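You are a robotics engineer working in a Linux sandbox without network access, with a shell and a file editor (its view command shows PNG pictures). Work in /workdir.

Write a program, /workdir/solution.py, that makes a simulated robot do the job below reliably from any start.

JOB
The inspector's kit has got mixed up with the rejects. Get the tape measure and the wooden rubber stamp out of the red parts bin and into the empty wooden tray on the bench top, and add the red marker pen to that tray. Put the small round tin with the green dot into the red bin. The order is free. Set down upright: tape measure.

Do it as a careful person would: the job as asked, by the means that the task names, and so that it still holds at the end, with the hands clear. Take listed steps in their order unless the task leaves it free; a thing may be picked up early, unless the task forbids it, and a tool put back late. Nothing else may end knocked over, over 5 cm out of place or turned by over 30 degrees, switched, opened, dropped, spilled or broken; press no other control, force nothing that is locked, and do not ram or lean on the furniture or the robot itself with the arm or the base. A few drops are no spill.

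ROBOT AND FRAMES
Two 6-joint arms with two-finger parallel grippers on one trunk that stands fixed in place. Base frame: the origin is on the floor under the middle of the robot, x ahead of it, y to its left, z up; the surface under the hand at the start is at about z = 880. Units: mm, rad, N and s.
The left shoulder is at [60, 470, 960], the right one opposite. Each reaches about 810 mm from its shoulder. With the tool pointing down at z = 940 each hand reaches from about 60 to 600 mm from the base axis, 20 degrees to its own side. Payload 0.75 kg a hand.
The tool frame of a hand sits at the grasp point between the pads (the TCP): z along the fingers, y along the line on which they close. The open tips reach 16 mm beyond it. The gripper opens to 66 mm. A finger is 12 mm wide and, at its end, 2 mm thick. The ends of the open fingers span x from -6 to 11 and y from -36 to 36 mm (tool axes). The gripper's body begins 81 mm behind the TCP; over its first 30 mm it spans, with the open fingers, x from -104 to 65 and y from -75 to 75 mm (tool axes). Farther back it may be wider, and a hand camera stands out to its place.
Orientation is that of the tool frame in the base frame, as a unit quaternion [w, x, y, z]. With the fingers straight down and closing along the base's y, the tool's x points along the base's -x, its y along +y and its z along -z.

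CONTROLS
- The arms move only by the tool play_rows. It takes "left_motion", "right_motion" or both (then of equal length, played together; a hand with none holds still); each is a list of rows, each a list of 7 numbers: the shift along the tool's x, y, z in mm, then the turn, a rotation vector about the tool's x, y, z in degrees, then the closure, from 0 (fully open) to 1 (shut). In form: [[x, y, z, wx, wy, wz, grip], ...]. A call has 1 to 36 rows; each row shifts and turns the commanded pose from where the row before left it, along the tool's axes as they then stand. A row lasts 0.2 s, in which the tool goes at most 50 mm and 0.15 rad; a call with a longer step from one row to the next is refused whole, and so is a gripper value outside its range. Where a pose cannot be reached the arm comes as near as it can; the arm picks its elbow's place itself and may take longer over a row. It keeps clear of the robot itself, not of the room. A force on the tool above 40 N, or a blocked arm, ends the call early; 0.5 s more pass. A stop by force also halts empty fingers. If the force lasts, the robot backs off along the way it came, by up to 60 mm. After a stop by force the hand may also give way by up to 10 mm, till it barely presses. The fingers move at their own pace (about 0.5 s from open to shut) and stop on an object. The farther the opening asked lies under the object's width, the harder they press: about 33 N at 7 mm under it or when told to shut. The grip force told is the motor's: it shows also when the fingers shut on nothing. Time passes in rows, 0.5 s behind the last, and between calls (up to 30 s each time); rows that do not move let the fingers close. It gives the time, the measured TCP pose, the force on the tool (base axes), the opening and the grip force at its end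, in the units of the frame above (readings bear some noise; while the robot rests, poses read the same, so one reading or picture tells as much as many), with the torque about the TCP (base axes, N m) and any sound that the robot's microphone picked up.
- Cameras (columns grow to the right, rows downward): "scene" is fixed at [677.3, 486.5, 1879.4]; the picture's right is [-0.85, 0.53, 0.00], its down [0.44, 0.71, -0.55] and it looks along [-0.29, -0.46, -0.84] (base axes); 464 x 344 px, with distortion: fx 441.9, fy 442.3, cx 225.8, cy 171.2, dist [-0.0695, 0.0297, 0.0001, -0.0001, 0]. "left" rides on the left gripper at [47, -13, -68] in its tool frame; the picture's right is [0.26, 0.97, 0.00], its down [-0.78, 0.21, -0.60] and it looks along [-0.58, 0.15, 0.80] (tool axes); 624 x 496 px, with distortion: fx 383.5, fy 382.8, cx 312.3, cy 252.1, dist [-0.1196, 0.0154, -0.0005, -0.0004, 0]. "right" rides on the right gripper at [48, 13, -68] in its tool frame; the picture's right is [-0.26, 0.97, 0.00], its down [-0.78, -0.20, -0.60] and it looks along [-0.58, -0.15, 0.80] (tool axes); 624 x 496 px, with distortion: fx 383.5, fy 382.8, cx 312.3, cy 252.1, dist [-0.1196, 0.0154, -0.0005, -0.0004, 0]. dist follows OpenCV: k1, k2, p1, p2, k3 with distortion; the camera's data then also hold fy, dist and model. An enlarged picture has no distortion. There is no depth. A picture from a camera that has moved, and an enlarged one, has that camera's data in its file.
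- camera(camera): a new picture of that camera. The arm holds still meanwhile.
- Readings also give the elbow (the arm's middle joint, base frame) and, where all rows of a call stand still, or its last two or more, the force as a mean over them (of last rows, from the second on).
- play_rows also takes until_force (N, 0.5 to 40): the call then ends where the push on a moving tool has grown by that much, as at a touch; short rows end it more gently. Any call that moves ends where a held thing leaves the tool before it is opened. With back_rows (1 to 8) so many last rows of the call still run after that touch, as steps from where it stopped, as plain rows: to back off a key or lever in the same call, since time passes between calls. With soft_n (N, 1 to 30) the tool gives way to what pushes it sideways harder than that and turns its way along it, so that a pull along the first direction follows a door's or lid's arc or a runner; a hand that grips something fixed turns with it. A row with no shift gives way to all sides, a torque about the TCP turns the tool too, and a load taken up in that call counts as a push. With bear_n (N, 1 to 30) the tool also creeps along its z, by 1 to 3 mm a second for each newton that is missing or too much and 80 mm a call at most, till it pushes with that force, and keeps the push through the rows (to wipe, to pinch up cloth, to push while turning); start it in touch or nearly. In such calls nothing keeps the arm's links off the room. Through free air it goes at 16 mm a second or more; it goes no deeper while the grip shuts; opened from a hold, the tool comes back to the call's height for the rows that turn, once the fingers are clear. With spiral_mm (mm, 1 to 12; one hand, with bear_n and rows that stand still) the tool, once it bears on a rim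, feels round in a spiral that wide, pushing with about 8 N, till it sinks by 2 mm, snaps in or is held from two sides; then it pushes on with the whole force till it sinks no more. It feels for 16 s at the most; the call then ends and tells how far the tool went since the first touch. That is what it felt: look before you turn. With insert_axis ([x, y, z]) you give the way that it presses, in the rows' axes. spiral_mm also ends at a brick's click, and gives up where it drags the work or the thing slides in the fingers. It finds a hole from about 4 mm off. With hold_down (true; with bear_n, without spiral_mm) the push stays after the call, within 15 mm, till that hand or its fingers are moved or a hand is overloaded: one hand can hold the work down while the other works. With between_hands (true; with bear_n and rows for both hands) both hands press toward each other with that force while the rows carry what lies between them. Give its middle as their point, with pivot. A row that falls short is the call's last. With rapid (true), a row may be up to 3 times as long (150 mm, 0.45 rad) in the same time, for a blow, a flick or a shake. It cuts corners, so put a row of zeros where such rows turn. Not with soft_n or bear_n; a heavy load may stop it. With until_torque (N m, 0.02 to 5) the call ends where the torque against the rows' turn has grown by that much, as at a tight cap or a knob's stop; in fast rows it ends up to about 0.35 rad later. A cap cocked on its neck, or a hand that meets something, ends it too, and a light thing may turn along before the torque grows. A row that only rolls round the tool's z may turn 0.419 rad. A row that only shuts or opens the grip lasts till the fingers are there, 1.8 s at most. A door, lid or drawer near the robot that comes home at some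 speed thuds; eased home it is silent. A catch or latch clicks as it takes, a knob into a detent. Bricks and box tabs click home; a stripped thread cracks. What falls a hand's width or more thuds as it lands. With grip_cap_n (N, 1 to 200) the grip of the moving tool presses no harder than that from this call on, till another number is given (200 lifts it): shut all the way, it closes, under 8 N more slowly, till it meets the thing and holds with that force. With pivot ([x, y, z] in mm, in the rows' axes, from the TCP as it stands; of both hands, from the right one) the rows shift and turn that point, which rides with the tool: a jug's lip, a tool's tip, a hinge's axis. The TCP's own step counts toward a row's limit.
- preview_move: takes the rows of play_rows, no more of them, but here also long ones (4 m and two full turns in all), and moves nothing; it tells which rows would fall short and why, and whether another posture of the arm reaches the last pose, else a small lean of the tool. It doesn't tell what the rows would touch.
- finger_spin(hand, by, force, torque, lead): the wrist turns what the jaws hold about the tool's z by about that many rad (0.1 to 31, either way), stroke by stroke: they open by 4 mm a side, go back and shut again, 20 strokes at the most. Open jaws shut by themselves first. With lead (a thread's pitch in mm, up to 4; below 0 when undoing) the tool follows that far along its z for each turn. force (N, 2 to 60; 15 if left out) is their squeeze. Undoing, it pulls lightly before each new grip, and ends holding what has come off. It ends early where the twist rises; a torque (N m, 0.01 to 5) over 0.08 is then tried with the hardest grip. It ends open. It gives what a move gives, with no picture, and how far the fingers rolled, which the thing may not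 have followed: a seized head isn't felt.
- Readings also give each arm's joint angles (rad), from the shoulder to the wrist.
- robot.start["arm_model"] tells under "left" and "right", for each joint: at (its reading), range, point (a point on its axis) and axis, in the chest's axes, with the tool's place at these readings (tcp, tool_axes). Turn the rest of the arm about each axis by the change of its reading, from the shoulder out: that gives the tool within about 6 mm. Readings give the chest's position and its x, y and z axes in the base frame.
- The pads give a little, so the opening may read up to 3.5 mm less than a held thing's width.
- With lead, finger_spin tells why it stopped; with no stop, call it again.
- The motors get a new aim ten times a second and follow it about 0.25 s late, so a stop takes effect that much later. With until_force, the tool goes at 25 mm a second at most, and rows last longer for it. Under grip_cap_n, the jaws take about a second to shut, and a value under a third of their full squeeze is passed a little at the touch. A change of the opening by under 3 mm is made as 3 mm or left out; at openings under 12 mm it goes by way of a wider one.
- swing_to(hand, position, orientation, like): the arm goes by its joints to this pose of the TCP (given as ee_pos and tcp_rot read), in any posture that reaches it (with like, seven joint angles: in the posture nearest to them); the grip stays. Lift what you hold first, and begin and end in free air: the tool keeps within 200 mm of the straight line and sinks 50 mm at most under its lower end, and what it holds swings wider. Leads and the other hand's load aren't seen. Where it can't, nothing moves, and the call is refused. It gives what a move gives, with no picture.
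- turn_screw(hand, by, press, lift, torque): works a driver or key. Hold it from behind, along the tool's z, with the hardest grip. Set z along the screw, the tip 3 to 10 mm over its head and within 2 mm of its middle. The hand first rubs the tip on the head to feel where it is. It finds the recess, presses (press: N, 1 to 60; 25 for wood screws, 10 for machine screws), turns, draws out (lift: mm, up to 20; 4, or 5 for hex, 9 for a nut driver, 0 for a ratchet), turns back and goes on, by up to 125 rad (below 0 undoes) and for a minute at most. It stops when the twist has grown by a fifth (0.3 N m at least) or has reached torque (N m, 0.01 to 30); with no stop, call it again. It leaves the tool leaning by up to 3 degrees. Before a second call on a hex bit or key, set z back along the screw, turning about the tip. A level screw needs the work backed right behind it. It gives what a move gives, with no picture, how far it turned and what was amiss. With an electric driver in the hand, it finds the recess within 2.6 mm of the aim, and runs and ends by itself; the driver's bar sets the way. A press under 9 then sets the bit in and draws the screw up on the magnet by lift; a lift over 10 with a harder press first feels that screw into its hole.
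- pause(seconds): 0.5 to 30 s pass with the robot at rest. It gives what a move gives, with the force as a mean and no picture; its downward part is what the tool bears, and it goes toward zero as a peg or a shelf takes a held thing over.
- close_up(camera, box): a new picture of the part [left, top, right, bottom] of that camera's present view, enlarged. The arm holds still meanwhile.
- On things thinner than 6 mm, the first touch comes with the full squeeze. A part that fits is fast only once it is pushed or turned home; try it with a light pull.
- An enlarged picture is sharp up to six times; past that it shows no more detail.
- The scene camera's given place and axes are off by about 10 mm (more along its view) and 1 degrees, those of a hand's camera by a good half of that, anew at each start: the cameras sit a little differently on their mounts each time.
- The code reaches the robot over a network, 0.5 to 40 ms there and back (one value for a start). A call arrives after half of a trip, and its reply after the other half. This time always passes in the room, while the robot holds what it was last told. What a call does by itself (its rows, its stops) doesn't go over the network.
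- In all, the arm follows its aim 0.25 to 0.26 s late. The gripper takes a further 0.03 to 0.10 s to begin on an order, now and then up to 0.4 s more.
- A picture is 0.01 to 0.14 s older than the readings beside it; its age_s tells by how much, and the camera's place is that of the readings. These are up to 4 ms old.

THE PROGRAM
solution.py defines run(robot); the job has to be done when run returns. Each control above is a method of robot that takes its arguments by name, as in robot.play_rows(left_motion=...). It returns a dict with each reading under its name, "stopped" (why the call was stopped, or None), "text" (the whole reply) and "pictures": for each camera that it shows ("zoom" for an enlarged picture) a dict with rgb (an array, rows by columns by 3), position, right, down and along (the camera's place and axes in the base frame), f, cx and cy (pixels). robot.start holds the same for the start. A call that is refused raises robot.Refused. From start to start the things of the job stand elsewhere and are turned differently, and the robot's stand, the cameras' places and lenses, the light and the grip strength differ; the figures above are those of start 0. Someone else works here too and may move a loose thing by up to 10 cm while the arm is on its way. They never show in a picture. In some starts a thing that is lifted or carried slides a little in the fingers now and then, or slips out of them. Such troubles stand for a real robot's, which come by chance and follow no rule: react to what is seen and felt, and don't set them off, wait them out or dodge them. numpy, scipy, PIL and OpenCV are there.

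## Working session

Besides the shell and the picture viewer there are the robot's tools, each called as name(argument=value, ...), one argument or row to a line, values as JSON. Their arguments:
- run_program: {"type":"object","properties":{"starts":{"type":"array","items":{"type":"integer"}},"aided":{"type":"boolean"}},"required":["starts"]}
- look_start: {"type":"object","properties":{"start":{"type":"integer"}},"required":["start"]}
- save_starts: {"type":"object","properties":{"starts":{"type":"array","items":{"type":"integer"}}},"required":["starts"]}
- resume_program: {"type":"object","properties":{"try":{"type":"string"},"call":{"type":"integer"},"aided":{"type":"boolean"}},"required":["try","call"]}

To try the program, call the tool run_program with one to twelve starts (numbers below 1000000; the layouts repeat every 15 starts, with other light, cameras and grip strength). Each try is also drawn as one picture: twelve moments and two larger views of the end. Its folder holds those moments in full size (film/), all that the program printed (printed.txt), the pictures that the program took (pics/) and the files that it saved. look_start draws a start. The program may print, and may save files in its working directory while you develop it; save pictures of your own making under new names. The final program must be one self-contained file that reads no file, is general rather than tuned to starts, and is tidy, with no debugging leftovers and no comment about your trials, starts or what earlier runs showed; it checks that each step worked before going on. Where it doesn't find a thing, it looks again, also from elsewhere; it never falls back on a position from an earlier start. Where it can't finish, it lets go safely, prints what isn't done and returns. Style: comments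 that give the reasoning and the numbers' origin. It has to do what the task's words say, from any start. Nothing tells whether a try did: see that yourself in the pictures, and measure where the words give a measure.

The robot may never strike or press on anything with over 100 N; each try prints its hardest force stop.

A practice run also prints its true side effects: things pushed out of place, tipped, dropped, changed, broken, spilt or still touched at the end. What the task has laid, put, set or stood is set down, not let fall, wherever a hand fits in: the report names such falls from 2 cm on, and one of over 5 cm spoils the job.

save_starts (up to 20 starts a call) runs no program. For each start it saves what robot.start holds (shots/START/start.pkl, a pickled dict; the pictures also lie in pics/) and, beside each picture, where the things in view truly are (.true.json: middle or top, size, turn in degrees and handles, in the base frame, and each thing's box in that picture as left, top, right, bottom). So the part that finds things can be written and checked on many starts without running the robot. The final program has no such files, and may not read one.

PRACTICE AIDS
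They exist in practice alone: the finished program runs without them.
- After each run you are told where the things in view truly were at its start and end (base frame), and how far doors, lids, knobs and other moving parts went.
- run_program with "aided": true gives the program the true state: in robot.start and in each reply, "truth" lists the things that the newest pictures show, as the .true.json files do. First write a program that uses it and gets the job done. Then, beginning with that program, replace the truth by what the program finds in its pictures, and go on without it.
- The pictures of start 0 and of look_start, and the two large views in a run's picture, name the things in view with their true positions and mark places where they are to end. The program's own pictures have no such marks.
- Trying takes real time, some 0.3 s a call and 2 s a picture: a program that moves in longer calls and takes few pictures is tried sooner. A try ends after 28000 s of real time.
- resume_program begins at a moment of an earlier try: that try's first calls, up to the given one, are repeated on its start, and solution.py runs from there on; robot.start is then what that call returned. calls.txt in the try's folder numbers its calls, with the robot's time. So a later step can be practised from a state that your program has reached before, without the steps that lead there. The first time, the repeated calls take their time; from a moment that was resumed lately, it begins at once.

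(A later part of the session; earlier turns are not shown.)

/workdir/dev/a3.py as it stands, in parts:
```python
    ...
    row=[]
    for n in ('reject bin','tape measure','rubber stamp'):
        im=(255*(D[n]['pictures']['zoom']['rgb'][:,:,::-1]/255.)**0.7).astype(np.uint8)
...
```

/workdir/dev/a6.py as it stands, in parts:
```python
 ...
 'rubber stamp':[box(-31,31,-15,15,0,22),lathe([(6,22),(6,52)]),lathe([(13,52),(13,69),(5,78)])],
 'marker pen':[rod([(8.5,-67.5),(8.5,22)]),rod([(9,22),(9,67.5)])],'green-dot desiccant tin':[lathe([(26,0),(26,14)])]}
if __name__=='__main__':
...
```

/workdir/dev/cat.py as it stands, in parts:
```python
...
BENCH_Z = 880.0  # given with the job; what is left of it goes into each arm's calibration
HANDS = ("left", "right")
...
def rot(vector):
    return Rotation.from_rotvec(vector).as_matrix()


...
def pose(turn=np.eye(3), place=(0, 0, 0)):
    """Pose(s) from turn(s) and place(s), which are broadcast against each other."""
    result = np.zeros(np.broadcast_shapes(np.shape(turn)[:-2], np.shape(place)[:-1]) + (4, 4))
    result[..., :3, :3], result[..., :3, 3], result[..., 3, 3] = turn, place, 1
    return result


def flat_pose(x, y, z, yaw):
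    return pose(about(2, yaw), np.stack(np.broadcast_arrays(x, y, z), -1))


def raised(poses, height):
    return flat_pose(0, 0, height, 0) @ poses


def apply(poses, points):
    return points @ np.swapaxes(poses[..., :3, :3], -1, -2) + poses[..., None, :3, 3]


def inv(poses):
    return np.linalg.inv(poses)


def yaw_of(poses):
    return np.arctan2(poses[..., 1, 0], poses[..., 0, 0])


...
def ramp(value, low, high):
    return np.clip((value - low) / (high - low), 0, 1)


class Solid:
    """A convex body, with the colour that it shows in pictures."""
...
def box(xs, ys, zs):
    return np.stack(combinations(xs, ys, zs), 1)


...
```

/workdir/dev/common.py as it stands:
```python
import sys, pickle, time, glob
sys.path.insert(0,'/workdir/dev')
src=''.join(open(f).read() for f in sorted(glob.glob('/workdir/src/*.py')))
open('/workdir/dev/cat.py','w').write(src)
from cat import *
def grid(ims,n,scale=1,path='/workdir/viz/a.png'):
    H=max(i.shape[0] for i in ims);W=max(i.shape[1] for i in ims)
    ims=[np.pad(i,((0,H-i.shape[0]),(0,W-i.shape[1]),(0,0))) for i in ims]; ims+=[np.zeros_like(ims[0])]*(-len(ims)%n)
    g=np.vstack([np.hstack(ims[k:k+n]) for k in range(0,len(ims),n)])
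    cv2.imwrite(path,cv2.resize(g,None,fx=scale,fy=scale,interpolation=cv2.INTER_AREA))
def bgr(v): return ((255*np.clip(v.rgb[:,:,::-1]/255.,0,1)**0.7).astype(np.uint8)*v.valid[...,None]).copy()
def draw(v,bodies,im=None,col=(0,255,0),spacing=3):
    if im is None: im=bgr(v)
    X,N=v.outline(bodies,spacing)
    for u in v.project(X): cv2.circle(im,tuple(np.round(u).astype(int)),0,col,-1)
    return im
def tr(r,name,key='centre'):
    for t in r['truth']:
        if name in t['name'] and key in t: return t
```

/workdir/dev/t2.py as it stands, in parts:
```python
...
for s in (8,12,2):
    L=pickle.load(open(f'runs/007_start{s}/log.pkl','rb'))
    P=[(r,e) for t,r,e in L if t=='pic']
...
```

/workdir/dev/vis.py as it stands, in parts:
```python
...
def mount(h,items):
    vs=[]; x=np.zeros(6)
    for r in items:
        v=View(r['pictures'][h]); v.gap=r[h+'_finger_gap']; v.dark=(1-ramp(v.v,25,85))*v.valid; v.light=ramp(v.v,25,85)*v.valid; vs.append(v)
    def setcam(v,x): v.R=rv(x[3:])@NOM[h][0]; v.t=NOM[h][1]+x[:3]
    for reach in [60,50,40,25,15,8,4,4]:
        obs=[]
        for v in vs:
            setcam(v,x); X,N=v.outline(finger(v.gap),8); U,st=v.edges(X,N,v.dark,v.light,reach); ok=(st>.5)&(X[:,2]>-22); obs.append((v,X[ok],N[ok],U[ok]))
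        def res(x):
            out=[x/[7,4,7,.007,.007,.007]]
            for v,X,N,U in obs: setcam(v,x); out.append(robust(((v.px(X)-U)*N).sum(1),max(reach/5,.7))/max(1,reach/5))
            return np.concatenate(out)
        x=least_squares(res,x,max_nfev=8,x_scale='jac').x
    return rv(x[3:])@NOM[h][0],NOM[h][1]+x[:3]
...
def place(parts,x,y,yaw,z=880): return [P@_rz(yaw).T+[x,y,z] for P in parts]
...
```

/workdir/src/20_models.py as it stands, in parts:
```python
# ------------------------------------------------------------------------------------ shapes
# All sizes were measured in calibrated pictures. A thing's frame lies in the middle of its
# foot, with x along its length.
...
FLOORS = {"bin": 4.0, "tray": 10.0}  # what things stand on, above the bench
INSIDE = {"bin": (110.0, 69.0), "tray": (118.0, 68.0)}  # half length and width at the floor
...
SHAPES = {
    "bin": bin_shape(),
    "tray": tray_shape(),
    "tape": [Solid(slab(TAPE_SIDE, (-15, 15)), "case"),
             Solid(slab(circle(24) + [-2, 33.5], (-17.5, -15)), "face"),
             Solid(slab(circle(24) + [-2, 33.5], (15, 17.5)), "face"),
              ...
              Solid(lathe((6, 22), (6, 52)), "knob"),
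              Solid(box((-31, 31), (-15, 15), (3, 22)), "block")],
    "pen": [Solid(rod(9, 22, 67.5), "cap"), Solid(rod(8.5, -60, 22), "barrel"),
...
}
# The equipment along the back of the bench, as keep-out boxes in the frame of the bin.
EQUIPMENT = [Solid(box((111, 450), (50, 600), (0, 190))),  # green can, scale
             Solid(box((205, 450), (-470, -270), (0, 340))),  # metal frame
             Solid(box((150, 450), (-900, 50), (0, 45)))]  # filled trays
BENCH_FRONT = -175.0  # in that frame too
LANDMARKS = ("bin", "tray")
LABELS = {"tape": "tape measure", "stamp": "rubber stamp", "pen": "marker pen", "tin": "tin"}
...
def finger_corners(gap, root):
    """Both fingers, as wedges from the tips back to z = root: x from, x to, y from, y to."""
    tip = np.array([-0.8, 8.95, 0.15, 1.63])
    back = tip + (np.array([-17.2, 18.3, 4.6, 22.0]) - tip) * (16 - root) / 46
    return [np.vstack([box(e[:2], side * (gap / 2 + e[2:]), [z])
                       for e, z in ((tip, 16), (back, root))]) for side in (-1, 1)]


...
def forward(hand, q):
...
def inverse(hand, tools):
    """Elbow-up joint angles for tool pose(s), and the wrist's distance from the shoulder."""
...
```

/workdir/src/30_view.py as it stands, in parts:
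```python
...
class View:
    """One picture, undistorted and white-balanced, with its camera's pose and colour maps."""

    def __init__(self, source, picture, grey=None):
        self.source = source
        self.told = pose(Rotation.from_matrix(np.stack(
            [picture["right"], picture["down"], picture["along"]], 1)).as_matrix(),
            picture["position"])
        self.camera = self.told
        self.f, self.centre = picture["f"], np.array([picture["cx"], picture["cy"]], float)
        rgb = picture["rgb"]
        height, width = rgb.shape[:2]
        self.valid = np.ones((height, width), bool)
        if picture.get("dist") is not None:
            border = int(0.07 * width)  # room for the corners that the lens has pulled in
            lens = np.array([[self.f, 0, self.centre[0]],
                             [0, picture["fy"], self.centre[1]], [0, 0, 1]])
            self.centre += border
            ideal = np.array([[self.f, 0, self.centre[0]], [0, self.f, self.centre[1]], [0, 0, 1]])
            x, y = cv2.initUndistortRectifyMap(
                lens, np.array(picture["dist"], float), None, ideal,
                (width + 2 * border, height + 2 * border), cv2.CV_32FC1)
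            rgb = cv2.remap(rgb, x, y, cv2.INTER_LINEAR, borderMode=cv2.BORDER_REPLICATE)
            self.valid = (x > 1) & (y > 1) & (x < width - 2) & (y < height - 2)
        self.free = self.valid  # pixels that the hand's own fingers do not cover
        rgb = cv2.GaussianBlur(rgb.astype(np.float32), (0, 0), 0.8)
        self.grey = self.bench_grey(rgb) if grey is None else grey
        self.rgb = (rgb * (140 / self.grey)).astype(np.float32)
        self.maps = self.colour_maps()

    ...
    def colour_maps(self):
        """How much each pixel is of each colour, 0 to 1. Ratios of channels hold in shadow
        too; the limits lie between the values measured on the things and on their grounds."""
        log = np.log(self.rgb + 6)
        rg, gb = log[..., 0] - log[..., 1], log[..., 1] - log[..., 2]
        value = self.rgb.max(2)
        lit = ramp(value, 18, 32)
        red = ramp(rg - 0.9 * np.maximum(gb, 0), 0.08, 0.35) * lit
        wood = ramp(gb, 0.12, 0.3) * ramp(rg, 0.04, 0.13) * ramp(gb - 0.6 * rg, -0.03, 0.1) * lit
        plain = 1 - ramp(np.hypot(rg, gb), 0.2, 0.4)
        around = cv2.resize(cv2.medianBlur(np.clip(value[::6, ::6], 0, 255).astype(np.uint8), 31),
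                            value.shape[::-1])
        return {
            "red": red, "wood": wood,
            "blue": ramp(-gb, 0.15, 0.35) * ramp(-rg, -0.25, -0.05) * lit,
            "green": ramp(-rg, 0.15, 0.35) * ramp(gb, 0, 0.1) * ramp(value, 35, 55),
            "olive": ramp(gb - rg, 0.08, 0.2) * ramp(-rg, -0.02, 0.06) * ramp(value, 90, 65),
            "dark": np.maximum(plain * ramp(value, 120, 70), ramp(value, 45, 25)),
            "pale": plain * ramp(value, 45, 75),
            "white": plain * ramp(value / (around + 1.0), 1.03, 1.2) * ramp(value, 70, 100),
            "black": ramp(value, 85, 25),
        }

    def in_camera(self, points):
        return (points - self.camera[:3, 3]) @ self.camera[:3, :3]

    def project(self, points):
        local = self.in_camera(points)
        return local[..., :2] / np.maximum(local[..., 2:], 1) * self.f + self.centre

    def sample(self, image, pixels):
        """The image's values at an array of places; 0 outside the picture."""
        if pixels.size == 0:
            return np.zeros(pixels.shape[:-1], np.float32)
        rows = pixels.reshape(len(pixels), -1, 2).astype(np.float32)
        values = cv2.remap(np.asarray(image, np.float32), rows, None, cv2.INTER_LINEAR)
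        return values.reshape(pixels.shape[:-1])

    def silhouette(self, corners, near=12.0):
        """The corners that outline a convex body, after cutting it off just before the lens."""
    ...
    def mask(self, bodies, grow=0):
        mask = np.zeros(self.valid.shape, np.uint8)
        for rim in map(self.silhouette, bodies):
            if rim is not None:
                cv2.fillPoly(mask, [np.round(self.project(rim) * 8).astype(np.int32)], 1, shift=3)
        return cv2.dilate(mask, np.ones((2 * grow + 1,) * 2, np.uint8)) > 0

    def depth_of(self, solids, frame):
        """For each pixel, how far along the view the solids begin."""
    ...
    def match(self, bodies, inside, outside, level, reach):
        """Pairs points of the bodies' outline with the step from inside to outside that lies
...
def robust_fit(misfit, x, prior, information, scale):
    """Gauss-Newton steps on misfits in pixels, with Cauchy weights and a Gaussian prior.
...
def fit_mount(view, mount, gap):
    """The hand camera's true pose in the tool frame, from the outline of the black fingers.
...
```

View /workdir/viz/a.png

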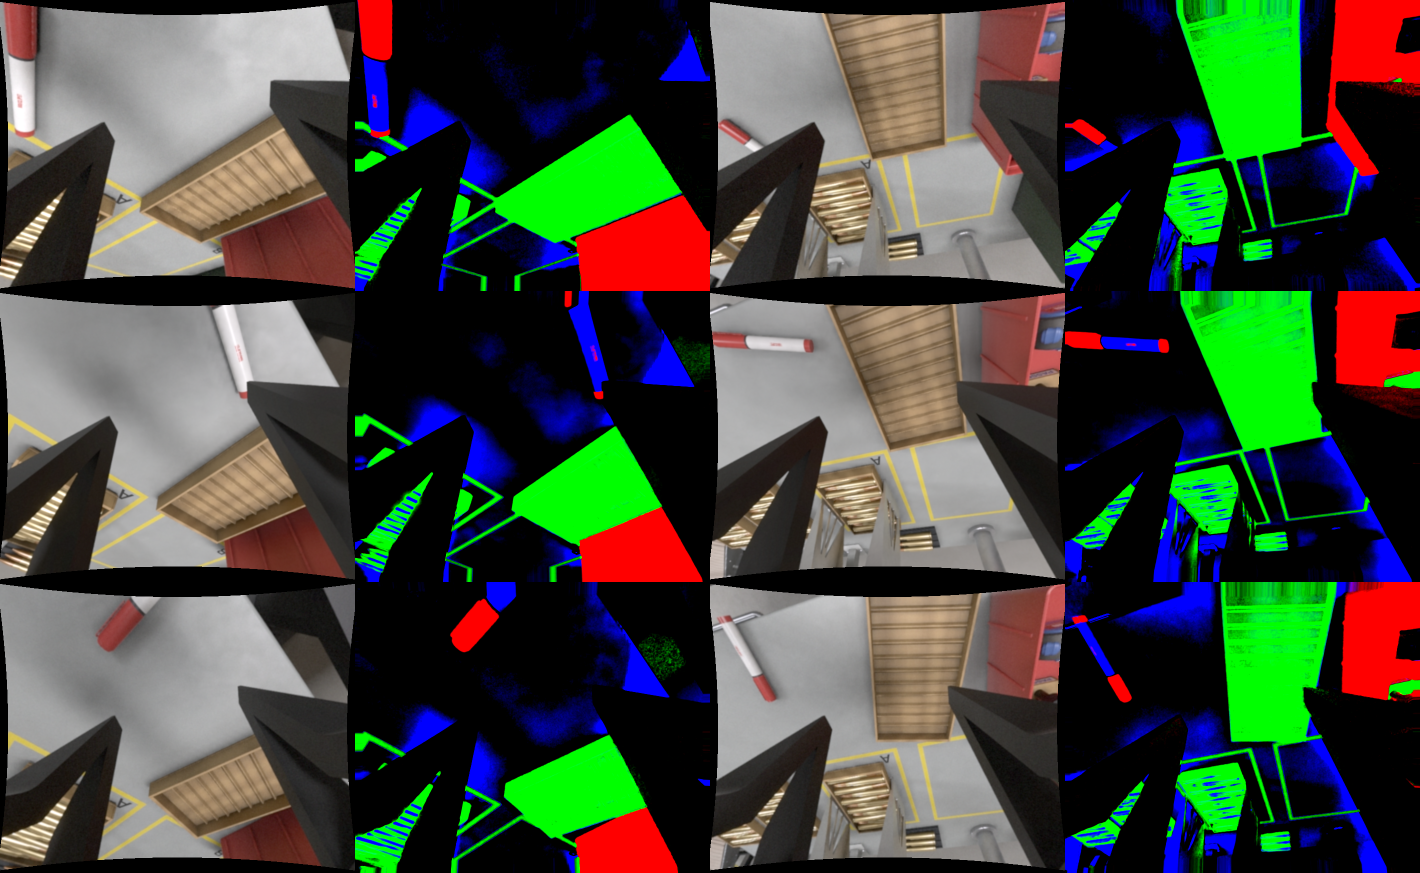

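```bash
cd /workdir; python3 - <<'EOF'
s=open('src/30_view.py').read()
s=s.replace('''    def __init__(self, source, picture, grey=None):
        self.source = source
''','''    def __init__(self, picture, grey=None):
''')
s=s.replace('''            "olive": ramp(gb - rg, 0.08, 0.2) * ramp(-rg, -0.02, 0.06) * ramp(value, 90, 65),
''','')
s=s.replace('''        around = cv2.resize(cv2.medianBlur(np.clip(value[::6, ::6], 0, 255).astype(np.uint8), 31),
                            value.shape[::-1])
''','''        bench = np.where((plain > 0.5) & (value > 90), np.minimum(value, 255), 140)[::6, ::6]
        around = cv2.resize(cv2.medianBlur(bench.astype(np.uint8), 31), value.shape[::-1])
''')
s=s.replace('''    def sample(self, image, pixels):''','''    def at_height(self, pixel, z):
        ray = self.camera[:3, :3] @ np.r_[(pixel - self.centre) / self.f, 1]
        return self.camera[:3, 3] + ray * (z - self.camera[2, 3]) / min(ray[2], -1e-3)

    def sample(self, image, pixels):''')
open('src/30_view.py','w').write(s)
EOF
cat > src/35_find.py <<'EOF'
# ----------------------------------------------------------------------------- finding things

def bodies_of(name, frame):
    return [apply(frame, solid.corners) for solid in SHAPES[name]]


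def middle_of(name, frame):
    return apply(frame, MIDDLES[name][None])[0]


def evidence_for(view, name, poses):
    """For each of the thing's parts, how far each pixel speaks for (up to 1) or against (down
    to -1) the part being there. A colour that the known ground has anyway says nothing for it."""
    m = view.maps
    others = {other: view.mask(bodies_of(other, frame), 2)
              for other, frame in poses.items() if other != name}
    nowhere = np.zeros_like(view.valid)
    in_bin, in_tray = others.pop("bin", nowhere), others.pop("tray", nowhere)
    taken = np.any([nowhere, *others.values()], axis=0)
    if name in LANDMARKS:
        return [(2 * m[SHAPES[name][0].colour] - 1) * ~(taken | in_bin)] * len(SHAPES[name])
    bench = view.mask([apply(poses["bin"], box((BENCH_FRONT, 150), (-800, 500), [0]))])
    bench &= ~view.mask([apply(poses["bin"], EQUIPMENT[0].corners)])
    taken |= ~(bench | in_bin | in_tray)
    contained = in_bin | in_tray
    dark = np.maximum(m["dark"] * (1 - 0.6 * m["red"]), m["pale"] * contained)
    case = 2 * np.maximum(dark, m["blue"]) - 1
    plain = np.maximum(m["pale"], m["dark"] * (1 - m["red"]))
    evidence = {
        "case": case - m["blue"] / 2, "face": case / 2 + m["blue"], "lock": case / 2 + m["blue"],
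        "knob": 2 * dark - 1 - 2 * m["blue"],
        "block": np.minimum(2 * np.maximum(m["wood"], m["pale"] * in_bin) - 1, ~in_tray | in_bin),
        "cap": np.minimum(2 * m["red"] - 1, ~in_bin),
        "barrel": np.where(contained, 2 * plain - 1, plain - 1 + m["white"] / 2),
        "dot": 2 * m["green"] - 1,
        "metal": np.where(contained, 2 * plain - 1, plain - 1) - m["green"],
    }
    return [np.clip(evidence[solid.colour], -1, ~taken) for solid in SHAPES[name]]


class Matcher:
    """Scores poses of a thing by painting its parts over the evidence around one place."""

    def __init__(self, view, name, evidence, near, span, hidden):
        self.view, self.name = view, name
        self.corners = np.vstack([solid.corners for solid in SHAPES[name]])
        self.splits = np.cumsum([len(solid.corners) for solid in SHAPES[name]])[:-1]
        depth = max(view.in_camera(middle_of(name, near))[2], 60)
        radius = np.linalg.norm(self.corners - MIDDLES[name], axis=1).max()
        self.scale = min(60 * depth / (view.f * radius), 1.5)  # the thing is some 120 cells long
        half = (radius + span) * 1.3 * view.f / depth
        middle = view.project(middle_of(name, near))
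        size = np.array(view.valid.shape[::-1])
        self.origin = np.clip(middle - half, 0, size - 8)
        cells = ((np.clip(middle + half, self.origin + 8, size) - self.origin) * self.scale)
        warp = np.c_[np.eye(2), -self.origin] * self.scale
        seen = view.free & ~hidden
        # Layer 0 is unpainted, layer 1 a halo round the thing, where its main colour must end.
        layers = [0 * evidence[0], -np.maximum(evidence[0], 0), *evidence, np.ones(seen.shape)]
        *layers, self.seen = [cv2.warpAffine((layer * seen).astype(np.float32), warp,
                                             tuple(cells.astype(int) + 1)) for layer in layers]
        self.layers = np.array(layers).reshape(len(layers), -1)
        self.cells = np.arange(self.seen.size)

    def paint(self, frame):
        """The layer number for each cell, and the main part's whole area in cells."""
        points = apply(frame, self.corners)
        depths = np.split(self.view.in_camera(points)[:, 2], self.splits)
        rims = []
        for part, depth in zip(np.split(points, self.splits), depths):
            part = part if depth.min() > 12 else self.view.silhouette(part)
            pixels = np.zeros((1, 2)) if part is None else self.view.project(part)
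            rims.append(cv2.convexHull(((pixels - self.origin) * self.scale * 8).astype(np.int32)))
        label = np.zeros(self.seen.shape, np.uint8)
        cv2.polylines(label, rims, True, 1, thickness=9, shift=3)
        for k in np.argsort([-depth.mean() for depth in depths]):
            cv2.fillConvexPoly(label, rims[k], int(k) + 2, shift=3)
        return label.ravel(), cv2.contourArea(rims[0]) / 64

    def score(self, frame):
        return self.layers[self.paint(frame)[0], self.cells].sum() / self.scale ** 2

    def climb(self, frame, moves, step):
        """The best pose that is reached by the moves, each a function of pose and step."""
        best = self.score(frame)
        for _ in range(8):
            before = best
            for move in moves:
                for tried in (move(frame, step), move(frame, -step)):
                    score = self.score(tried)
                    if score > best:
                        frame, best = tried, score
                        break
            if best == before:
                break
        return best, frame

    def search(self, frames, moves, step):
        """Climbs from several poses in ever finer steps, dropping the worse half each time."""
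        while step > 0.4:
            climbed = sorted((self.climb(frame, moves, step) for frame in frames),
                             key=lambda result: -result[0])
            frames = [frame for _, frame in climbed[:(len(climbed) + 1) // 2]]
            step /= 2
        return climbed[0]

    def judge(self, frame):
        """Whether the evidence bears the pose out, and the share of the main part that is seen."""
        label, area = self.paint(frame)
        sums, seen = (np.bincount(label, weights, len(self.layers))
                      for weights in (self.layers[label, self.cells], self.seen.ravel()))
        means = sums / (seen + 1)
        self.means = means
        main = sums[2:].sum() / (seen[2:].sum() + 1) if self.name in LANDMARKS else means[2]
        rest = sums[3:].sum() / (seen[3:].sum() + 1)
        return main > 0.45 and rest > -0.25 and means[1] > -0.35, seen[2] / (area + 1)


EOF
cat > src/40_world.py <<'EOF'
# ------------------------------------------------------------------------------- world model

# An arm's errors: six joint offsets, the base's shift, the tool's shift and turn. Their spreads
# were measured against the bin and tray; the drift lets the fit follow what this model omits.
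ARM_SPREAD = np.repeat([0.012, 0.04, 3.0, 0.7, 0.005], 3)
DRIFT = np.r_[np.tile(np.repeat([0, 0, 0, 0.15, 0.0005], 3), 2), np.tile([0.3, 0.3, 0.002], 2)]
SLOTS = {"left": slice(0, 15), "right": slice(15, 30), "bin": slice(30, 33), "tray": slice(33, 36)}


def told_pose(readings, hand):
    w, x, y, z = readings[hand + "_tcp_rot"]
    return pose(Rotation.from_quat([x, y, z, w]).as_matrix(), readings[hand + "_ee_pos"])


class World:
    """A Kalman filter over the arms' errors and the landmarks, and the things' last poses."""

    def __init__(self, start):
        self.state = np.zeros(36)
        self.covariance = np.diag(np.r_[ARM_SPREAD, ARM_SPREAD, np.ones(6)] ** 2)
        self.poses = {}
        self.told_mounts = {hand: inv(told_pose(start, hand)) @ View(start["pictures"][hand]).told
                            for hand in HANDS}
        self.mounts, self.greys = {}, {}

    def true_tool(self, hand, told, state=None):
        error = (self.state if state is None else state)[SLOTS[hand]]
        return (pose(place=error[6:9]) @ forward(hand, inverse(hand, told)[0] + error[:6])
                @ pose(rot(error[12:]), error[9:12]))

    def told_tool(self, hand, true):
        error = self.state[SLOTS[hand]]
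        bare = pose(place=-error[6:9]) @ true @ inv(pose(rot(error[12:]), error[9:12]))
        return forward(hand, inverse(hand, bare)[0] - error[:6])

    def camera(self, view, state=None):
        told = view.told @ inv(self.told_mounts[view.hand])
        return self.true_tool(view.hand, told, state) @ self.mounts[view.hand]

    def landmark(self, name, state):
        x, y, yaw = state[SLOTS[name]]
        return flat_pose(x, y, BENCH_Z, yaw)

    def container_of(self, point):
        for name in LANDMARKS:
            if name in self.poses:
                local = apply(inv(self.poses[name]), point[None])[0]
                if (np.abs(local[:2]) < INSIDE[name]).all():
                    return name
        return None

    def resting(self, name, frame):
        """The pose, moved up or down on to what lies under it."""
        floor = 0 if name in LANDMARKS else FLOORS.get(self.container_of(middle_of(name, frame)), 0)
        lowest = np.vstack(bodies_of(name, frame))[:, 2].min()
        return frame if name in LANDMARKS else raised(frame, BENCH_Z + floor - lowest)

    def observe(self, hand, picture, gap, load=None):
        """Turns a hand camera's picture into a calibrated view, and learns from it."""
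        view = View(picture, self.greys.get(hand))
        view.hand = hand
        if hand not in self.mounts:
            mount, support = fit_mount(view, self.told_mounts[hand], gap)
            self.mounts[hand], self.greys[hand] = mount, view.grey
            self.support = support
        view.camera = self.mounts[hand]
        view.free = view.valid & ~view.mask(finger_corners(gap, -55), 4)
        view.camera = self.camera(view)
        self.covariance += np.diag(DRIFT ** 2)
        for name in LANDMARKS:
            self.check_landmark(view, name)
        self.calibrate(view)
        return view

    def spread(self, view):
        """How unsure it is, in pixels, where the landmarks show in the view."""
        def pixels(state):
            view.camera = self.camera(view, state)
            return np.concatenate([view.project(self.landmark(name, state)[:3, 3] + [0, 0, 30])
                                   for name in names])

        names = [name for name in LANDMARKS if name in self.poses
                 and (view.mask(bodies_of(name, self.poses[name])) & view.free).sum() > 2000]
        if not names:
            return 0.0
        moved = np.array([pixels(self.state + column)
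                          for column in np.linalg.cholesky(self.covariance).T * 0.01])
        return 100 * np.linalg.norm(moved - pixels(self.state), axis=0).max()

    def check_landmark(self, view, name):
        """Looks for a landmark that is not known yet, or follows one that has been moved."""
        known = self.poses.get(name)
        if known is None:
            frame = self.find(view, name)
        elif self.spread(view) < 6:
            matcher = self.matcher(view, name, known, 110)
            score, frame = matcher.search([known], self.slides(name), 24)
            area = (view.mask(bodies_of(name, frame)) & view.free).sum()
            gain = score - matcher.score(known)
            self.gain = (gain, area)
            if gain < 1500 + 0.05 * area or not matcher.judge(frame)[0]:
                frame = None
        else:
            frame = None
        if frame is not None:
            slot = SLOTS[name]
            self.state[slot] = [*frame[:2, 3], yaw_of(frame)]
            self.covariance[slot], self.covariance[:, slot] = 0, 0
            self.covariance[slot, slot] = np.diag([15, 15, 0.1]) ** 2
            self.poses[name] = frame

    def calibrate(self, view):
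        """Fits the state to the outlines of the bin and tray, from coarse to fine."""
        def misfit(state):
            view.camera = self.camera(view, state)
            return np.concatenate([
                ((view.project(apply(self.landmark(name, state), points)) - found) * normals).sum(1)
                for name, (points, normals, found) in matches.items()])

        names = [name for name in LANDMARKS if name in self.poses]
        red, wood, rgb = view.maps["red"], view.maps["wood"], view.rgb
        clear = view.free & ~view.mask([body for name, frame in self.poses.items()
                                        if name in LABELS for body in bodies_of(name, frame)], 3)
        steps = {"bin": (red * clear, (1 - red) * clear, rgb[..., 0] - rgb[..., 1]),
                 "tray": (wood * clear, (1 - wood) * (1 - red) * ramp(rgb.max(2), 35, 55) * clear,
                          rgb[..., 0] - rgb[..., 2])}
        prior, information = self.state, np.linalg.inv(self.covariance)
        widest = 4 + 3 * self.spread(view)
        for reach in [r for r in (60, 45, 30, 20, 13, 8, 5, 4) if r < 1.6 * widest and names]:
            view.camera, matches = self.camera(view), {}
            for name in names:
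                points, normals, found = view.match(bodies_of(name, self.poses[name]),
                                                    *steps[name], reach)
                matches[name] = apply(inv(self.poses[name]), points), normals, found
            self.state, total = robust_fit(misfit, self.state, prior, information,
                                           max(reach / 5, 1.0))
            self.covariance = np.linalg.inv(total)
            self.poses.update({name: self.landmark(name, self.state) for name in names})
            self.fit = misfit(self.state)
        view.camera = self.camera(view)

    def matcher(self, view, name, near, span, evidence=None):
        """A matcher that leaves out the pixels where something known stands in front."""
        hidden = np.zeros_like(view.valid)
        for other, frame in self.poses.items():
            if other != name and name not in LANDMARKS:
                walls = SHAPES[other][other in LANDMARKS:]  # a floor hides nothing
                hidden |= view.depth_of(walls, frame) < view.in_camera(middle_of(name, near))[2]
        evidence = evidence or evidence_for(view, name, self.poses)
        return Matcher(view, name, evidence, near, span, hidden)

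    def slides(self, name):
        """The ways in which a resting thing can move: along x, along y, round its main part."""
        def shift(direction):
            return lambda frame, step: self.resting(name, pose(place=step * direction) @ frame)

        def turn(frame, step):
            pivot = pose(place=apply(frame, SHAPES[name][0].corners).mean(0))
            return self.resting(name, pivot @ flat_pose(0, 0, 0, step / 70) @ inv(pivot) @ frame)

        return [shift(np.array([1, 0, 0])), shift(np.array([0, 1, 0])), turn]

    def find(self, view, name):
        """The thing's pose, if it shows anywhere on the bench in this view."""
        evidence = evidence_for(view, name, self.poses)
        blobs = cv2.morphologyEx(((evidence[0] > 0.3) & view.free).astype(np.uint8),
                                 cv2.MORPH_OPEN, np.ones((9, 9) if name in LANDMARKS else (3, 3)))
        _, _, stats, centres = cv2.connectedComponentsWithStats(blobs)
        main = SHAPES[name][0].corners.mean(0)
        results = []
        for k in 1 + np.argsort(-stats[1:, cv2.CC_STAT_AREA])[:5]:
            point = view.at_height(centres[k], BENCH_Z + (60 if name == "bin" else main[2]))
            if stats[k, cv2.CC_STAT_AREA] < (3000 if name in LANDMARKS else 30) \
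                    or not (150 < point[0] < 620 and abs(point[1]) < 620):
                continue
            yaws = np.arange(0, 2 * np.pi, np.pi / 6)[:{"tin": 1, "tray": 6, "stamp": 6}.get(name)]
            frames = [self.resting(name, flat_pose(*point[:2], BENCH_Z, yaw)
                                   @ pose(place=-main * [1, 1, 0])) for yaw in yaws]
            matcher = self.matcher(view, name, frames[0], 100 if name in LANDMARKS else 60, evidence)
            score, frame = matcher.search(frames, self.slides(name), 32 if name in LANDMARKS else 8)
            good, share = matcher.judge(frame)
            self.notes.append((name, frame[:2, 3].round(), round(score), good, round(share, 2), matcher.means.round(2)))
            if good and share > 0.45:
                results.append((score, frame))
        return max(results, key=lambda result: result[0])[1] if results else None

    notes = []


EOF
python3 - <<'EOF'
s=open('/workdir/src/20_models.py').read()
s=s.replace('''# The equipment along''','''MIDDLES = {name: (lambda corners: (corners.min(0) + corners.max(0)) / 2)(
    np.vstack([solid.corners for solid in shape])) for name, shape in SHAPES.items()}
# The equipment along''')
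s=s.replace('''Solid(box((-31, 31), (-15, 15), (3, 22)), "block")''','''Solid(box((-31, 31), (-15, 15), (0, 22)), "block")''')
open('/workdir/src/20_models.py','w').write(s)
EOF
cat > dev/t3.py <<'EOF'
from common import *
np.set_printoptions(suppress=True,linewidth=200,precision=2)
TN={'tape':'tape','stamp':'stamp','pen':'marker','tin':'desiccant','bin':'reject bin','tray':'empty wooden'}
for s in map(int,sys.argv[1:]):
    L=pickle.load(open(f'runs/007_start{s}/log.pkl','rb'))
    T={}
    for t,r,e in L:
        for n,k in TN.items():
            if r.get('truth') and tr(r,k): T[n]=tr(r,k)
    P=[(r,e) for t,r,e in L if t=='pic']
    Ls=[p for p in P if p[1]=='left']; Rs=[p for p in P if p[1]=='right']
    order=[Ls[7],Rs[7],Ls[0],Rs[0],Ls[9],Ls[11],Rs[-3],Rs[-2],Ls[13],Rs[9]]
    w=World(L[0][1]); ims=[]
    for r,h in order:
        t0=time.time(); w.notes=[]; w.gain=None
        v=w.observe(h,r['pictures'][h],r[h+'_finger_gap']); t1=time.time()
        out=[]
        for n in LABELS:
            if 'bin' not in w.poses: break
            f=w.find(v,n)
            if f is not None:
                w.poses[n]=f; off=w.poses['bin'][:2,3]-T['bin']['centre'][:2]
                out.append(f"{n} {(middle_of(n,f)[:2]-off-T[n]['centre'][:2]).round(1)} {(np.degrees(yaw_of(f))-T[n]['yaw']+180)%360-180:.0f}")
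        print(h,f'{t1-t0:.1f}+{time.time()-t1:.1f}s n={len(w.fit)} med={np.median(abs(w.fit)):.2f}',w.gain and np.round(w.gain),[ (w.poses[n][:2,3]-T[n]['centre'][:2]).round(1) for n in LANDMARKS if n in w.poses],out)
        if len(sys.argv)==2:
            for n in w.notes: print('      ',*n)
        im=bgr(v)
        for n,f in w.poses.items(): draw(v,bodies_of(n,f),im)
        ims.append(im)
    grid(ims,5,0.45)
EOF
python3 dev/t3.py 8
```

```text
Traceback (most recent call last):
  File "/workdir/dev/t3.py", line 24, in <module>
    print(h,f'{t1-t0:.1f}+{time.time()-t1:.1f}s n={len(w.fit)} med={np.median(abs(w.fit)):.2f}',w.gain and np.round(w.gain),[ (w.poses[n][:2,3]-T[n]['centre'][:2]).round(1) for n in LANDMARKS if n in w.poses],out)
                                                       ^^^^^
AttributeError: 'World' object has no attribute 'fit'
```

```bash
cd /workdir; sed -i 's/t0=time.time(); w.notes=\[\]; w.gain=None/t0=time.time(); w.notes=[]; w.gain=None; w.fit=np.zeros(1)/' dev/t3.py; python3 dev/t3.py 8
```

```text
left 0.3+0.0s n=1 med=0.00 None [] []
       bin [439. 113.] 64523 True 0.17 [ 0.   -0.12  0.23  0.97  0.75  1.    0.93  0.    0.98  0.96]
right 0.5+0.0s n=147 med=0.20 None [array([ 9.1, -1. ])] []
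       bin [432.  93.] 59584 True 0.0 [ 0.   -0.01  0.   -0.07  0.29  0.45  0.95 -0.95  0.6   0.14]
       tray [ 419. -102.] 81181 True 0.82 [ 0.   -0.07  0.88  0.5   0.38  0.62  0.59]
left 0.4+2.4s n=159 med=0.23 None [array([-5.1, -4.1]), array([ 9.1, -1. ])] ['tape [ 0.8 -0.9] 6', 'tin [-4.1  0.5] 94']
       bin [429. 114.] 67746 True 0.84 [ 0.   -0.13  0.6   0.99  0.89  1.    1.    0.96  0.97  0.66]
       tape [376. 115.] 3389 True 0.75 [ 0.   -0.01  0.69 -0.04  0.    0.96]
       tape [490. 117.] -1221 False 1.03 [ 0.   -0.   -0.39 -0.49 -0.5  -0.49]
       tape [224. 274.] 266 False 0.12 [ 0.   -0.01  0.17  0.   -0.    0.  ]
       tape [420. 205.] -60 False 0.28 [ 0.   -0.09  0.03 -0.46 -0.16 -0.06]
       tape [225. 318.] 121 False 0.27 [ 0.   -0.03  0.06  0.   -0.14 -0.04]
       stamp [463. 116.] 1507 False 1.05 [0.   0.   0.24 0.56 0.45]
       stamp [213. 241.] 0 False 0.0 [0. 0. 0. 0. 0.]
       stamp [377. 202.] 77 False 0.35 [ 0.   -0.04  0.06  0.    0.72]
       stamp [196. 277.] 0 False 0.0 [0. 0. 0. 0. 0.]
       stamp [422. 207.] -12 False 0.5 [ 0.   -0.08  0.05  0.    0.19]
       tin [463. 261.] 130 True 1.1 [ 0.    0.    0.78 -0.  ]
right 0.3+2.5s n=208 med=0.26 None [array([-3.1, -0.6]), array([ 2.2, -0.8])] ['pen [14.3 -1. ] 3']
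       tape [377.  18.] 2207 False 0.74 [ 0.   -0.23  0.34  0.    0.    0.  ]
       tape [381. 120.] 2394 True 0.19 [ 0.   -0.01  0.81  0.59  0.17  0.91]
       tape [ 398. -171.] 838 False 0.94 [ 0.   -0.06  0.18  0.   -0.47 -0.14]
       tape [ 490. -277.] 0 False 0.0 [0. 0. 0. 0. 0. 0.]
       tape [489.  45.] 805 True 0.4 [ 0.   -0.32  0.45  0.43  0.    0.3 ]
       stamp [396.  -4.] 11 False 1.05 [ 0.   -0.27  0.44 -0.13 -0.17]
       stamp [ 396. -159.] 133 False 1.06 [ 0.   -0.12  0.44  0.31 -0.21]
       stamp [ 476. -261.] 0 False 0.0 [0. 0. 0. 0. 0.]
       stamp [507.  77.] 0 False 0.0 [0. 0. 0. 0. 0.]
       stamp [516. -66.] -1064 False 1.04 [ 0.   -0.02 -0.73 -0.99 -0.  ]
       pen [ 484. -352.] 1579 True 1.1 [ 0.   -0.03  0.97  0.24  0.  ]
left 0.2+2.8s n=208 med=0.22 None [array([-1.6,  2.4]), array([1. , 1.6])] ['tape [-0.3  0.3] 0', 'tin [-1.   0.5] 90']
       tape [378. 122.] 2575 True 0.94 [ 0.   -0.06  0.67  0.76  0.84  0.97]
       tape [236.  96.] 329 False 0.97 [ 0.   -0.06  0.09  0.    0.    0.  ]
       tape [444. -26.] 36 False 0.02 [ 0.   -0.06  0.4   0.    0.    0.  ]
       tape [496. 190.] 0 False 0.0 [0. 0. 0. 0. 0. 0.]
       tape [227. 162.] 5 False 0.57 [ 0.   -0.13  0.06  0.07  0.    0.  ]
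       stamp [267. 127.] -790 False 1.06 [ 0.   -0.1  -0.09 -0.97 -0.77]
       stamp [430.  12.] -810 False 0.48 [ 0.   -0.1  -0.55 -0.93 -0.57]
       stamp [466. 124.] 1307 False 1.04 [0.   0.   0.28 0.   0.44]
       stamp [301.  50.] -344 False 0.14 [ 0.   -0.07 -0.21  0.   -0.45]
       stamp [436. 214.] -36 False 0.21 [ 0.   -0.02 -0.11  0.   -0.03]
       tin [469. 268.] 114 True 1.07 [ 0.    0.    0.6  -0.01]
left 0.2+2.5s n=123 med=0.30 [0. 0.] [array([-1.9,  2. ]), array([0.9, 1.1])] ['tape [-0.3 -0.6] 0']
       tape [378. 121.] 7617 True 0.93 [ 0.   -0.06  0.7   0.79  0.92  0.99]
       tape [465. 151.] 305 False 0.3 [ 0.   -0.07  0.21  0.    0.   -0.49]
       tape [234.  72.] 872 False 0.98 [ 0.   -0.03  0.06  0.    0.    0.  ]
       tape [212. 241.] 7 False 0.02 [ 0.   -0.12  0.16  0.    0.    0.  ]
       tape [258. 183.] -133 False 0.08 [ 0.   -0.05 -0.15  0.    0.    0.  ]
       stamp [463. 123.] 4790 False 1.05 [ 0.   -0.    0.32 -0.43  0.59]
       stamp [277.  21.] -45 False 0.31 [ 0.   -0.05 -0.01  0.    0.  ]
       stamp [217. 270.] -1 False 0.0 [ 0. -0.  0.  0.  0.]
       stamp [238. 174.] 0 False 0.0 [0. 0. 0. 0. 0.]
       stamp [275. 122.] -518 False 1.0 [ 0.   -0.05 -0.   -0.16 -0.57]
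right 0.2+2.7s n=287 med=0.18 [ 1025. 58613.] [array([-0.1,  4.5]), array([3.1, 4.4])] []
       tape [ 481. -148.] -4566 False 1.04 [ 0.   -0.04 -0.74 -0.32 -0.49 -0.49]
       tape [ 240. -118.] 1472 False 0.35 [ 0.   -0.15  0.17  0.    0.    0.  ]
       tape [305.  32.] 0 False 0.0 [0. 0. 0. 0. 0. 0.]
       tape [ 485. -348.] 673 False 0.04 [ 0.   -0.04  0.45  0.    0.    0.  ]
       tape [489.  46.] -2397 False 1.04 [ 0.   -0.06 -0.69 -0.4  -0.5  -0.49]
       stamp [468. -93.] -2300 False 1.06 [ 0.   -0.   -0.98 -0.99  0.  ]
       stamp [ 246. -187.] 0 False 0.0 [0. 0. 0. 0. 0.]
       stamp [448. -47.] -1173 False 1.05 [ 0.   -0.04 -0.37 -0.95  0.  ]
       stamp [ 416. -341.] 0 False 0.0 [0. 0. 0. 0. 0.]
       stamp [448. -47.] -1167 False 1.05 [ 0.   -0.04 -0.37 -0.95  0.  ]
right 0.2+3.0s n=226 med=0.19 [  672. 48214.] [array([0.2, 4.8]), array([3.1, 4.9])] ['pen [ 8.9 -0.3] 1']
       tape [ 409. -320.] 3432 False 0.68 [ 0.   -0.07  0.17 -0.1   0.   -0.04]
       tape [ 241. -192.] 2238 True 0.08 [ 0.   -0.05  0.53  0.    0.    0.  ]
       tape [ 473. -144.] -5415 False 1.04 [ 0.   -0.04 -0.81 -0.38 -0.49 -0.49]
       tape [582.  58.] -1476 False 0.9 [ 0.   -0.05 -0.58 -0.38 -0.28  0.  ]
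       tape [295.  16.] 0 False 0.0 [0. 0. 0. 0. 0. 0.]
       stamp [ 379. -348.] 0 False 0.0 [0. 0. 0. 0. 0.]
       stamp [ 261. -252.] 0 False 0.0 [0. 0. 0. 0. 0.]
       stamp [478. -96.] -2310 False 1.07 [ 0.   -0.03 -0.73 -0.99  0.  ]
       stamp [503. -19.] -1028 False 1.05 [ 0.   -0.02 -0.51 -0.17 -0.06]
       stamp [389. -62.] -2916 False 1.05 [ 0.   -0.01 -0.81 -0.93  0.  ]
       pen [ 482. -345.] 8815 True 0.77 [ 0.   -0.02  0.97  0.32  0.38]
       pen [ 522. -348.] 1821 False 0.0 [ 0.   -0.3  -0.74  0.24  0.96]
       pen [ 496. -344.] 1095 False 0.0 [ 0.   -0.01 -0.42  0.17 -0.75]
       pen [ 499. -342.] 1058 False 0.0 [ 0.   -0.    0.    0.16  0.  ]
left 0.2+2.6s n=360 med=0.19 [  980. 56078.] [array([-0.1,  5.4]), array([2.8, 4.3])] ['tape [ 0.1 -1. ] 1']
       tape [438.  32.] 3603 True 0.91 [ 0.   -0.2   0.57 -0.22  0.12  0.29]
       tape [380. 124.] 5664 True 0.93 [ 0.   -0.05  0.87  0.73  0.76  0.98]
       tape [438.  33.] 3592 True 0.9 [ 0.   -0.19  0.56 -0.4   0.13  0.31]
       tape [383.  36.] 1917 True 0.78 [ 0.   -0.27  0.45  0.12  0.    0.21]
       tape [238. -11.] 348 False 0.61 [ 0.   -0.03  0.08  0.    0.    0.  ]
       stamp [414.  34.] -999 False 1.06 [ 0.   -0.34  0.61  0.   -0.89]
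       stamp [376.  30.] -1118 False 1.07 [ 0.   -0.32  0.55  0.   -0.76]
       stamp [311.  66.] -244 False 0.19 [ 0.   -0.06 -0.5   0.   -0.01]
       stamp [323. -67.] -1415 False 1.04 [ 0.   -0.04 -0.45 -0.5   0.  ]
       stamp [266.  83.] -532 False 0.95 [ 0.   -0.1   0.01 -0.68 -0.44]
right 0.2+2.5s n=263 med=0.12 [   86. 79497.] [array([-0.3,  5. ]), array([3.2, 4.4])] []
       tape [342.  94.] 0 False 0.0 [0. 0. 0. 0. 0. 0.]
       tape [ 455. -171.] 74 False 0.99 [ 0.   -0.04  0.03  0.    0.   -0.16]
       tape [416.  65.] -915 False 0.27 [ 0.   -0.13 -0.3  -0.35 -0.48  0.  ]
       tape [ 464. -361.] 75 False 0.05 [ 0.   -0.08  0.35  0.    0.    0.  ]
       tape [ 587. -106.] 0 False 0.0 [0. 0. 0. 0. 0. 0.]
       stamp [361.  -1.] -1611 False 1.05 [ 0.   -0.03 -0.42  0.   -0.15]
       stamp [ 448. -151.] 72 False 1.06 [ 0.   -0.06  0.2  -0.17 -0.09]
       stamp [360. -34.] -1412 False 1.04 [ 0.   -0.   -0.54  0.    0.  ]
       stamp [ 385. -362.] 0 False 0.0 [0. 0. 0. 0. 0.]
       stamp [ 568. -119.] 10 False 0.0 [ 0.   -0.02  0.    0.    0.01]
       pen [ 517. -333.] -455 False 1.05 [ 0.   -0.   -0.67  0.38  0.  ]
```

View /workdir/viz/a.png

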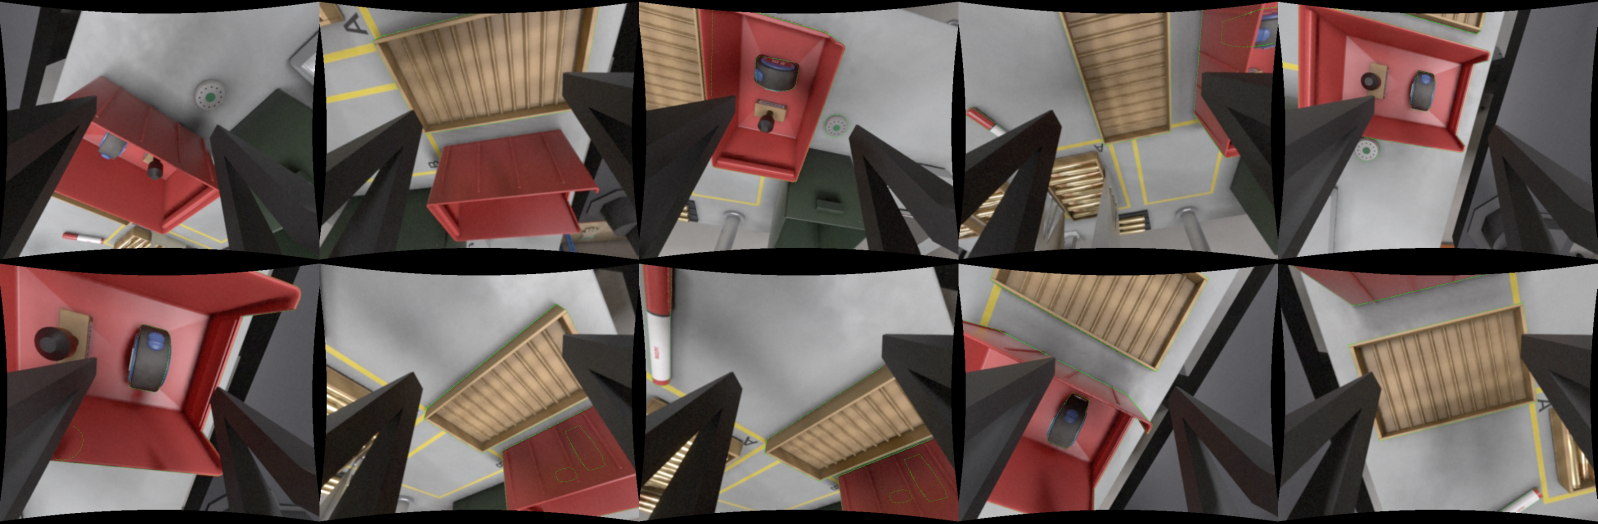

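```bash
cd /workdir; cat > dev/t4.py <<'EOF'
from common import *
np.set_printoptions(suppress=True,linewidth=200,precision=2)
TN={'tape':'tape','stamp':'stamp','pen':'marker','tin':'desiccant','bin':'reject bin','tray':'empty wooden'}
out={}
for s in (8,12,2):
    L=pickle.load(open(f'runs/007_start{s}/log.pkl','rb'))
    T={}
    for t,r,e in L:
        for n,k in TN.items():
            if r.get('truth') and tr(r,k): T[n]=tr(r,k)
    P=[(r,e) for t,r,e in L if t=='pic']
    Ls=[p for p in P if p[1]=='left']; Rs=[p for p in P if p[1]=='right']
    w=World(L[0][1])
    for n,sl in (('bin',slice(30,33)),('tray',slice(33,36))):
        w.state[sl]=[*T[n]['centre'][:2],np.radians(T[n]['yaw']+90)]; w.covariance[sl,sl]=np.diag([.3,.3,.005])**2; w.poses[n]=w.landmark(n,w.state)
    import cat; cat.DRIFT[30:]=0
    for r,h in Ls+Rs: w.observe(h,r['pictures'][h],r[h+'_finger_gap'])
    out[s]=(w,T,Ls,Rs)
pickle.dump(out,open('dev/worlds.pkl','wb'))
EOF
python3 dev/t4.py
cat > dev/t5.py <<'EOF'
from common import *
np.set_printoptions(suppress=True,linewidth=200,precision=2)
out=pickle.load(open('dev/worlds.pkl','rb')); ims=[]
for s,(w,T,Ls,Rs) in out.items():
    t=T['pen']; F=flat_pose(*t['centre'][:2],889,np.radians(t['yaw']))
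    best=[]
    for r,h in Rs:
        v=View(r['pictures'][h],w.greys[h]); v.hand=h; v.camera=w.mounts[h]; v.free=v.valid&~v.mask(finger_corners(66,-55),4); v.camera=w.camera(v)
        X,Y=np.meshgrid(np.arange(-80,80,.25),np.arange(-20,20,.25)); Pn=apply(F,np.c_[X.ravel(),Y.ravel(),0*X.ravel()]).reshape(*X.shape,3)
        u=v.project(Pn); fr=v.sample(v.free,u).mean(); d=v.camera[:3,3]-F[:3,3]
        im=cv2.remap(bgr(v),u.astype(np.float32),None,cv2.INTER_LINEAR)
        for x in range(-80,81,10): cv2.line(im,((x+80)*4,0),((x+80)*4,14 if x else 40),(0,255,0),1)
        best.append((fr*d[2]/np.linalg.norm(d)**1.5,im,(F[:3,:3].T@d).round()))
    best.sort(key=lambda b:-b[0]); ims+=[b[1] for b in best[:2]]; print([b[2] for b in best[:2]])
    for k in (9,11):
        r,h=Ls[k]; v=View(r['pictures'][h],w.greys[h]); v.hand=h; v.camera=w.camera(v)
        F=flat_pose(*T['stamp']['centre'][:2],884,np.pi/2); lg=np.log(v.rgb+6); rg=lg[...,0]-lg[...,1]; gb=lg[...,1]-lg[...,2]; val=v.rgb.max(2)
        m=v.mask(bodies_of('stamp',F)[:1]); m=cv2.erode(m.astype(np.uint8),np.ones((5,5)))>0
        b=v.mask(bodies_of('bin',w.poses['bin']))&(v.maps['red']>.9)&(val<80)&~v.mask(bodies_of('stamp',F),5)
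        v.camera=w.mounts[h]; b&=~v.mask(finger_corners(66,-55),4)
        print(' knob rg',np.percentile(rg[m],[5,50,95]),'val',np.percentile(val[m],[5,50,95]),'dark bin rg',np.percentile(rg[b],[1,5,50]) if b.any() else None)
grid(ims,2,0.8)
EOF
python3 dev/t5.py
```

```text
[array([112., -92., 174.]), array([ -38., -296.,  269.])]
 knob rg [0.03 0.22 0.76] val [22.21 28.7  53.51] dark bin rg [0.43 0.64 1.54]
 knob rg [0.06 0.28 1.06] val [17.86 30.56 42.92] dark bin rg [0.52 0.8  1.61]
[array([-171.,  -71.,  303.]), array([-171.,  -72.,  302.])]
 knob rg [0.05 0.3  0.92] val [20.93 29.52 48.5 ] dark bin rg [0.44 0.64 1.66]
 knob rg [0.03 0.27 0.79] val [22.43 28.44 79.15] dark bin rg [0.43 0.69 1.69]
[array([-47., 245., 314.]), array([-48., 248., 313.])]
 knob rg [0.05 0.17 0.65] val [21.94 28.4  45.71] dark bin rg [0.51 0.74 1.37]
 knob rg [0.05 0.21 0.88] val [17.78 29.83 35.37] dark bin rg [0.57 0.76 1.31]
```

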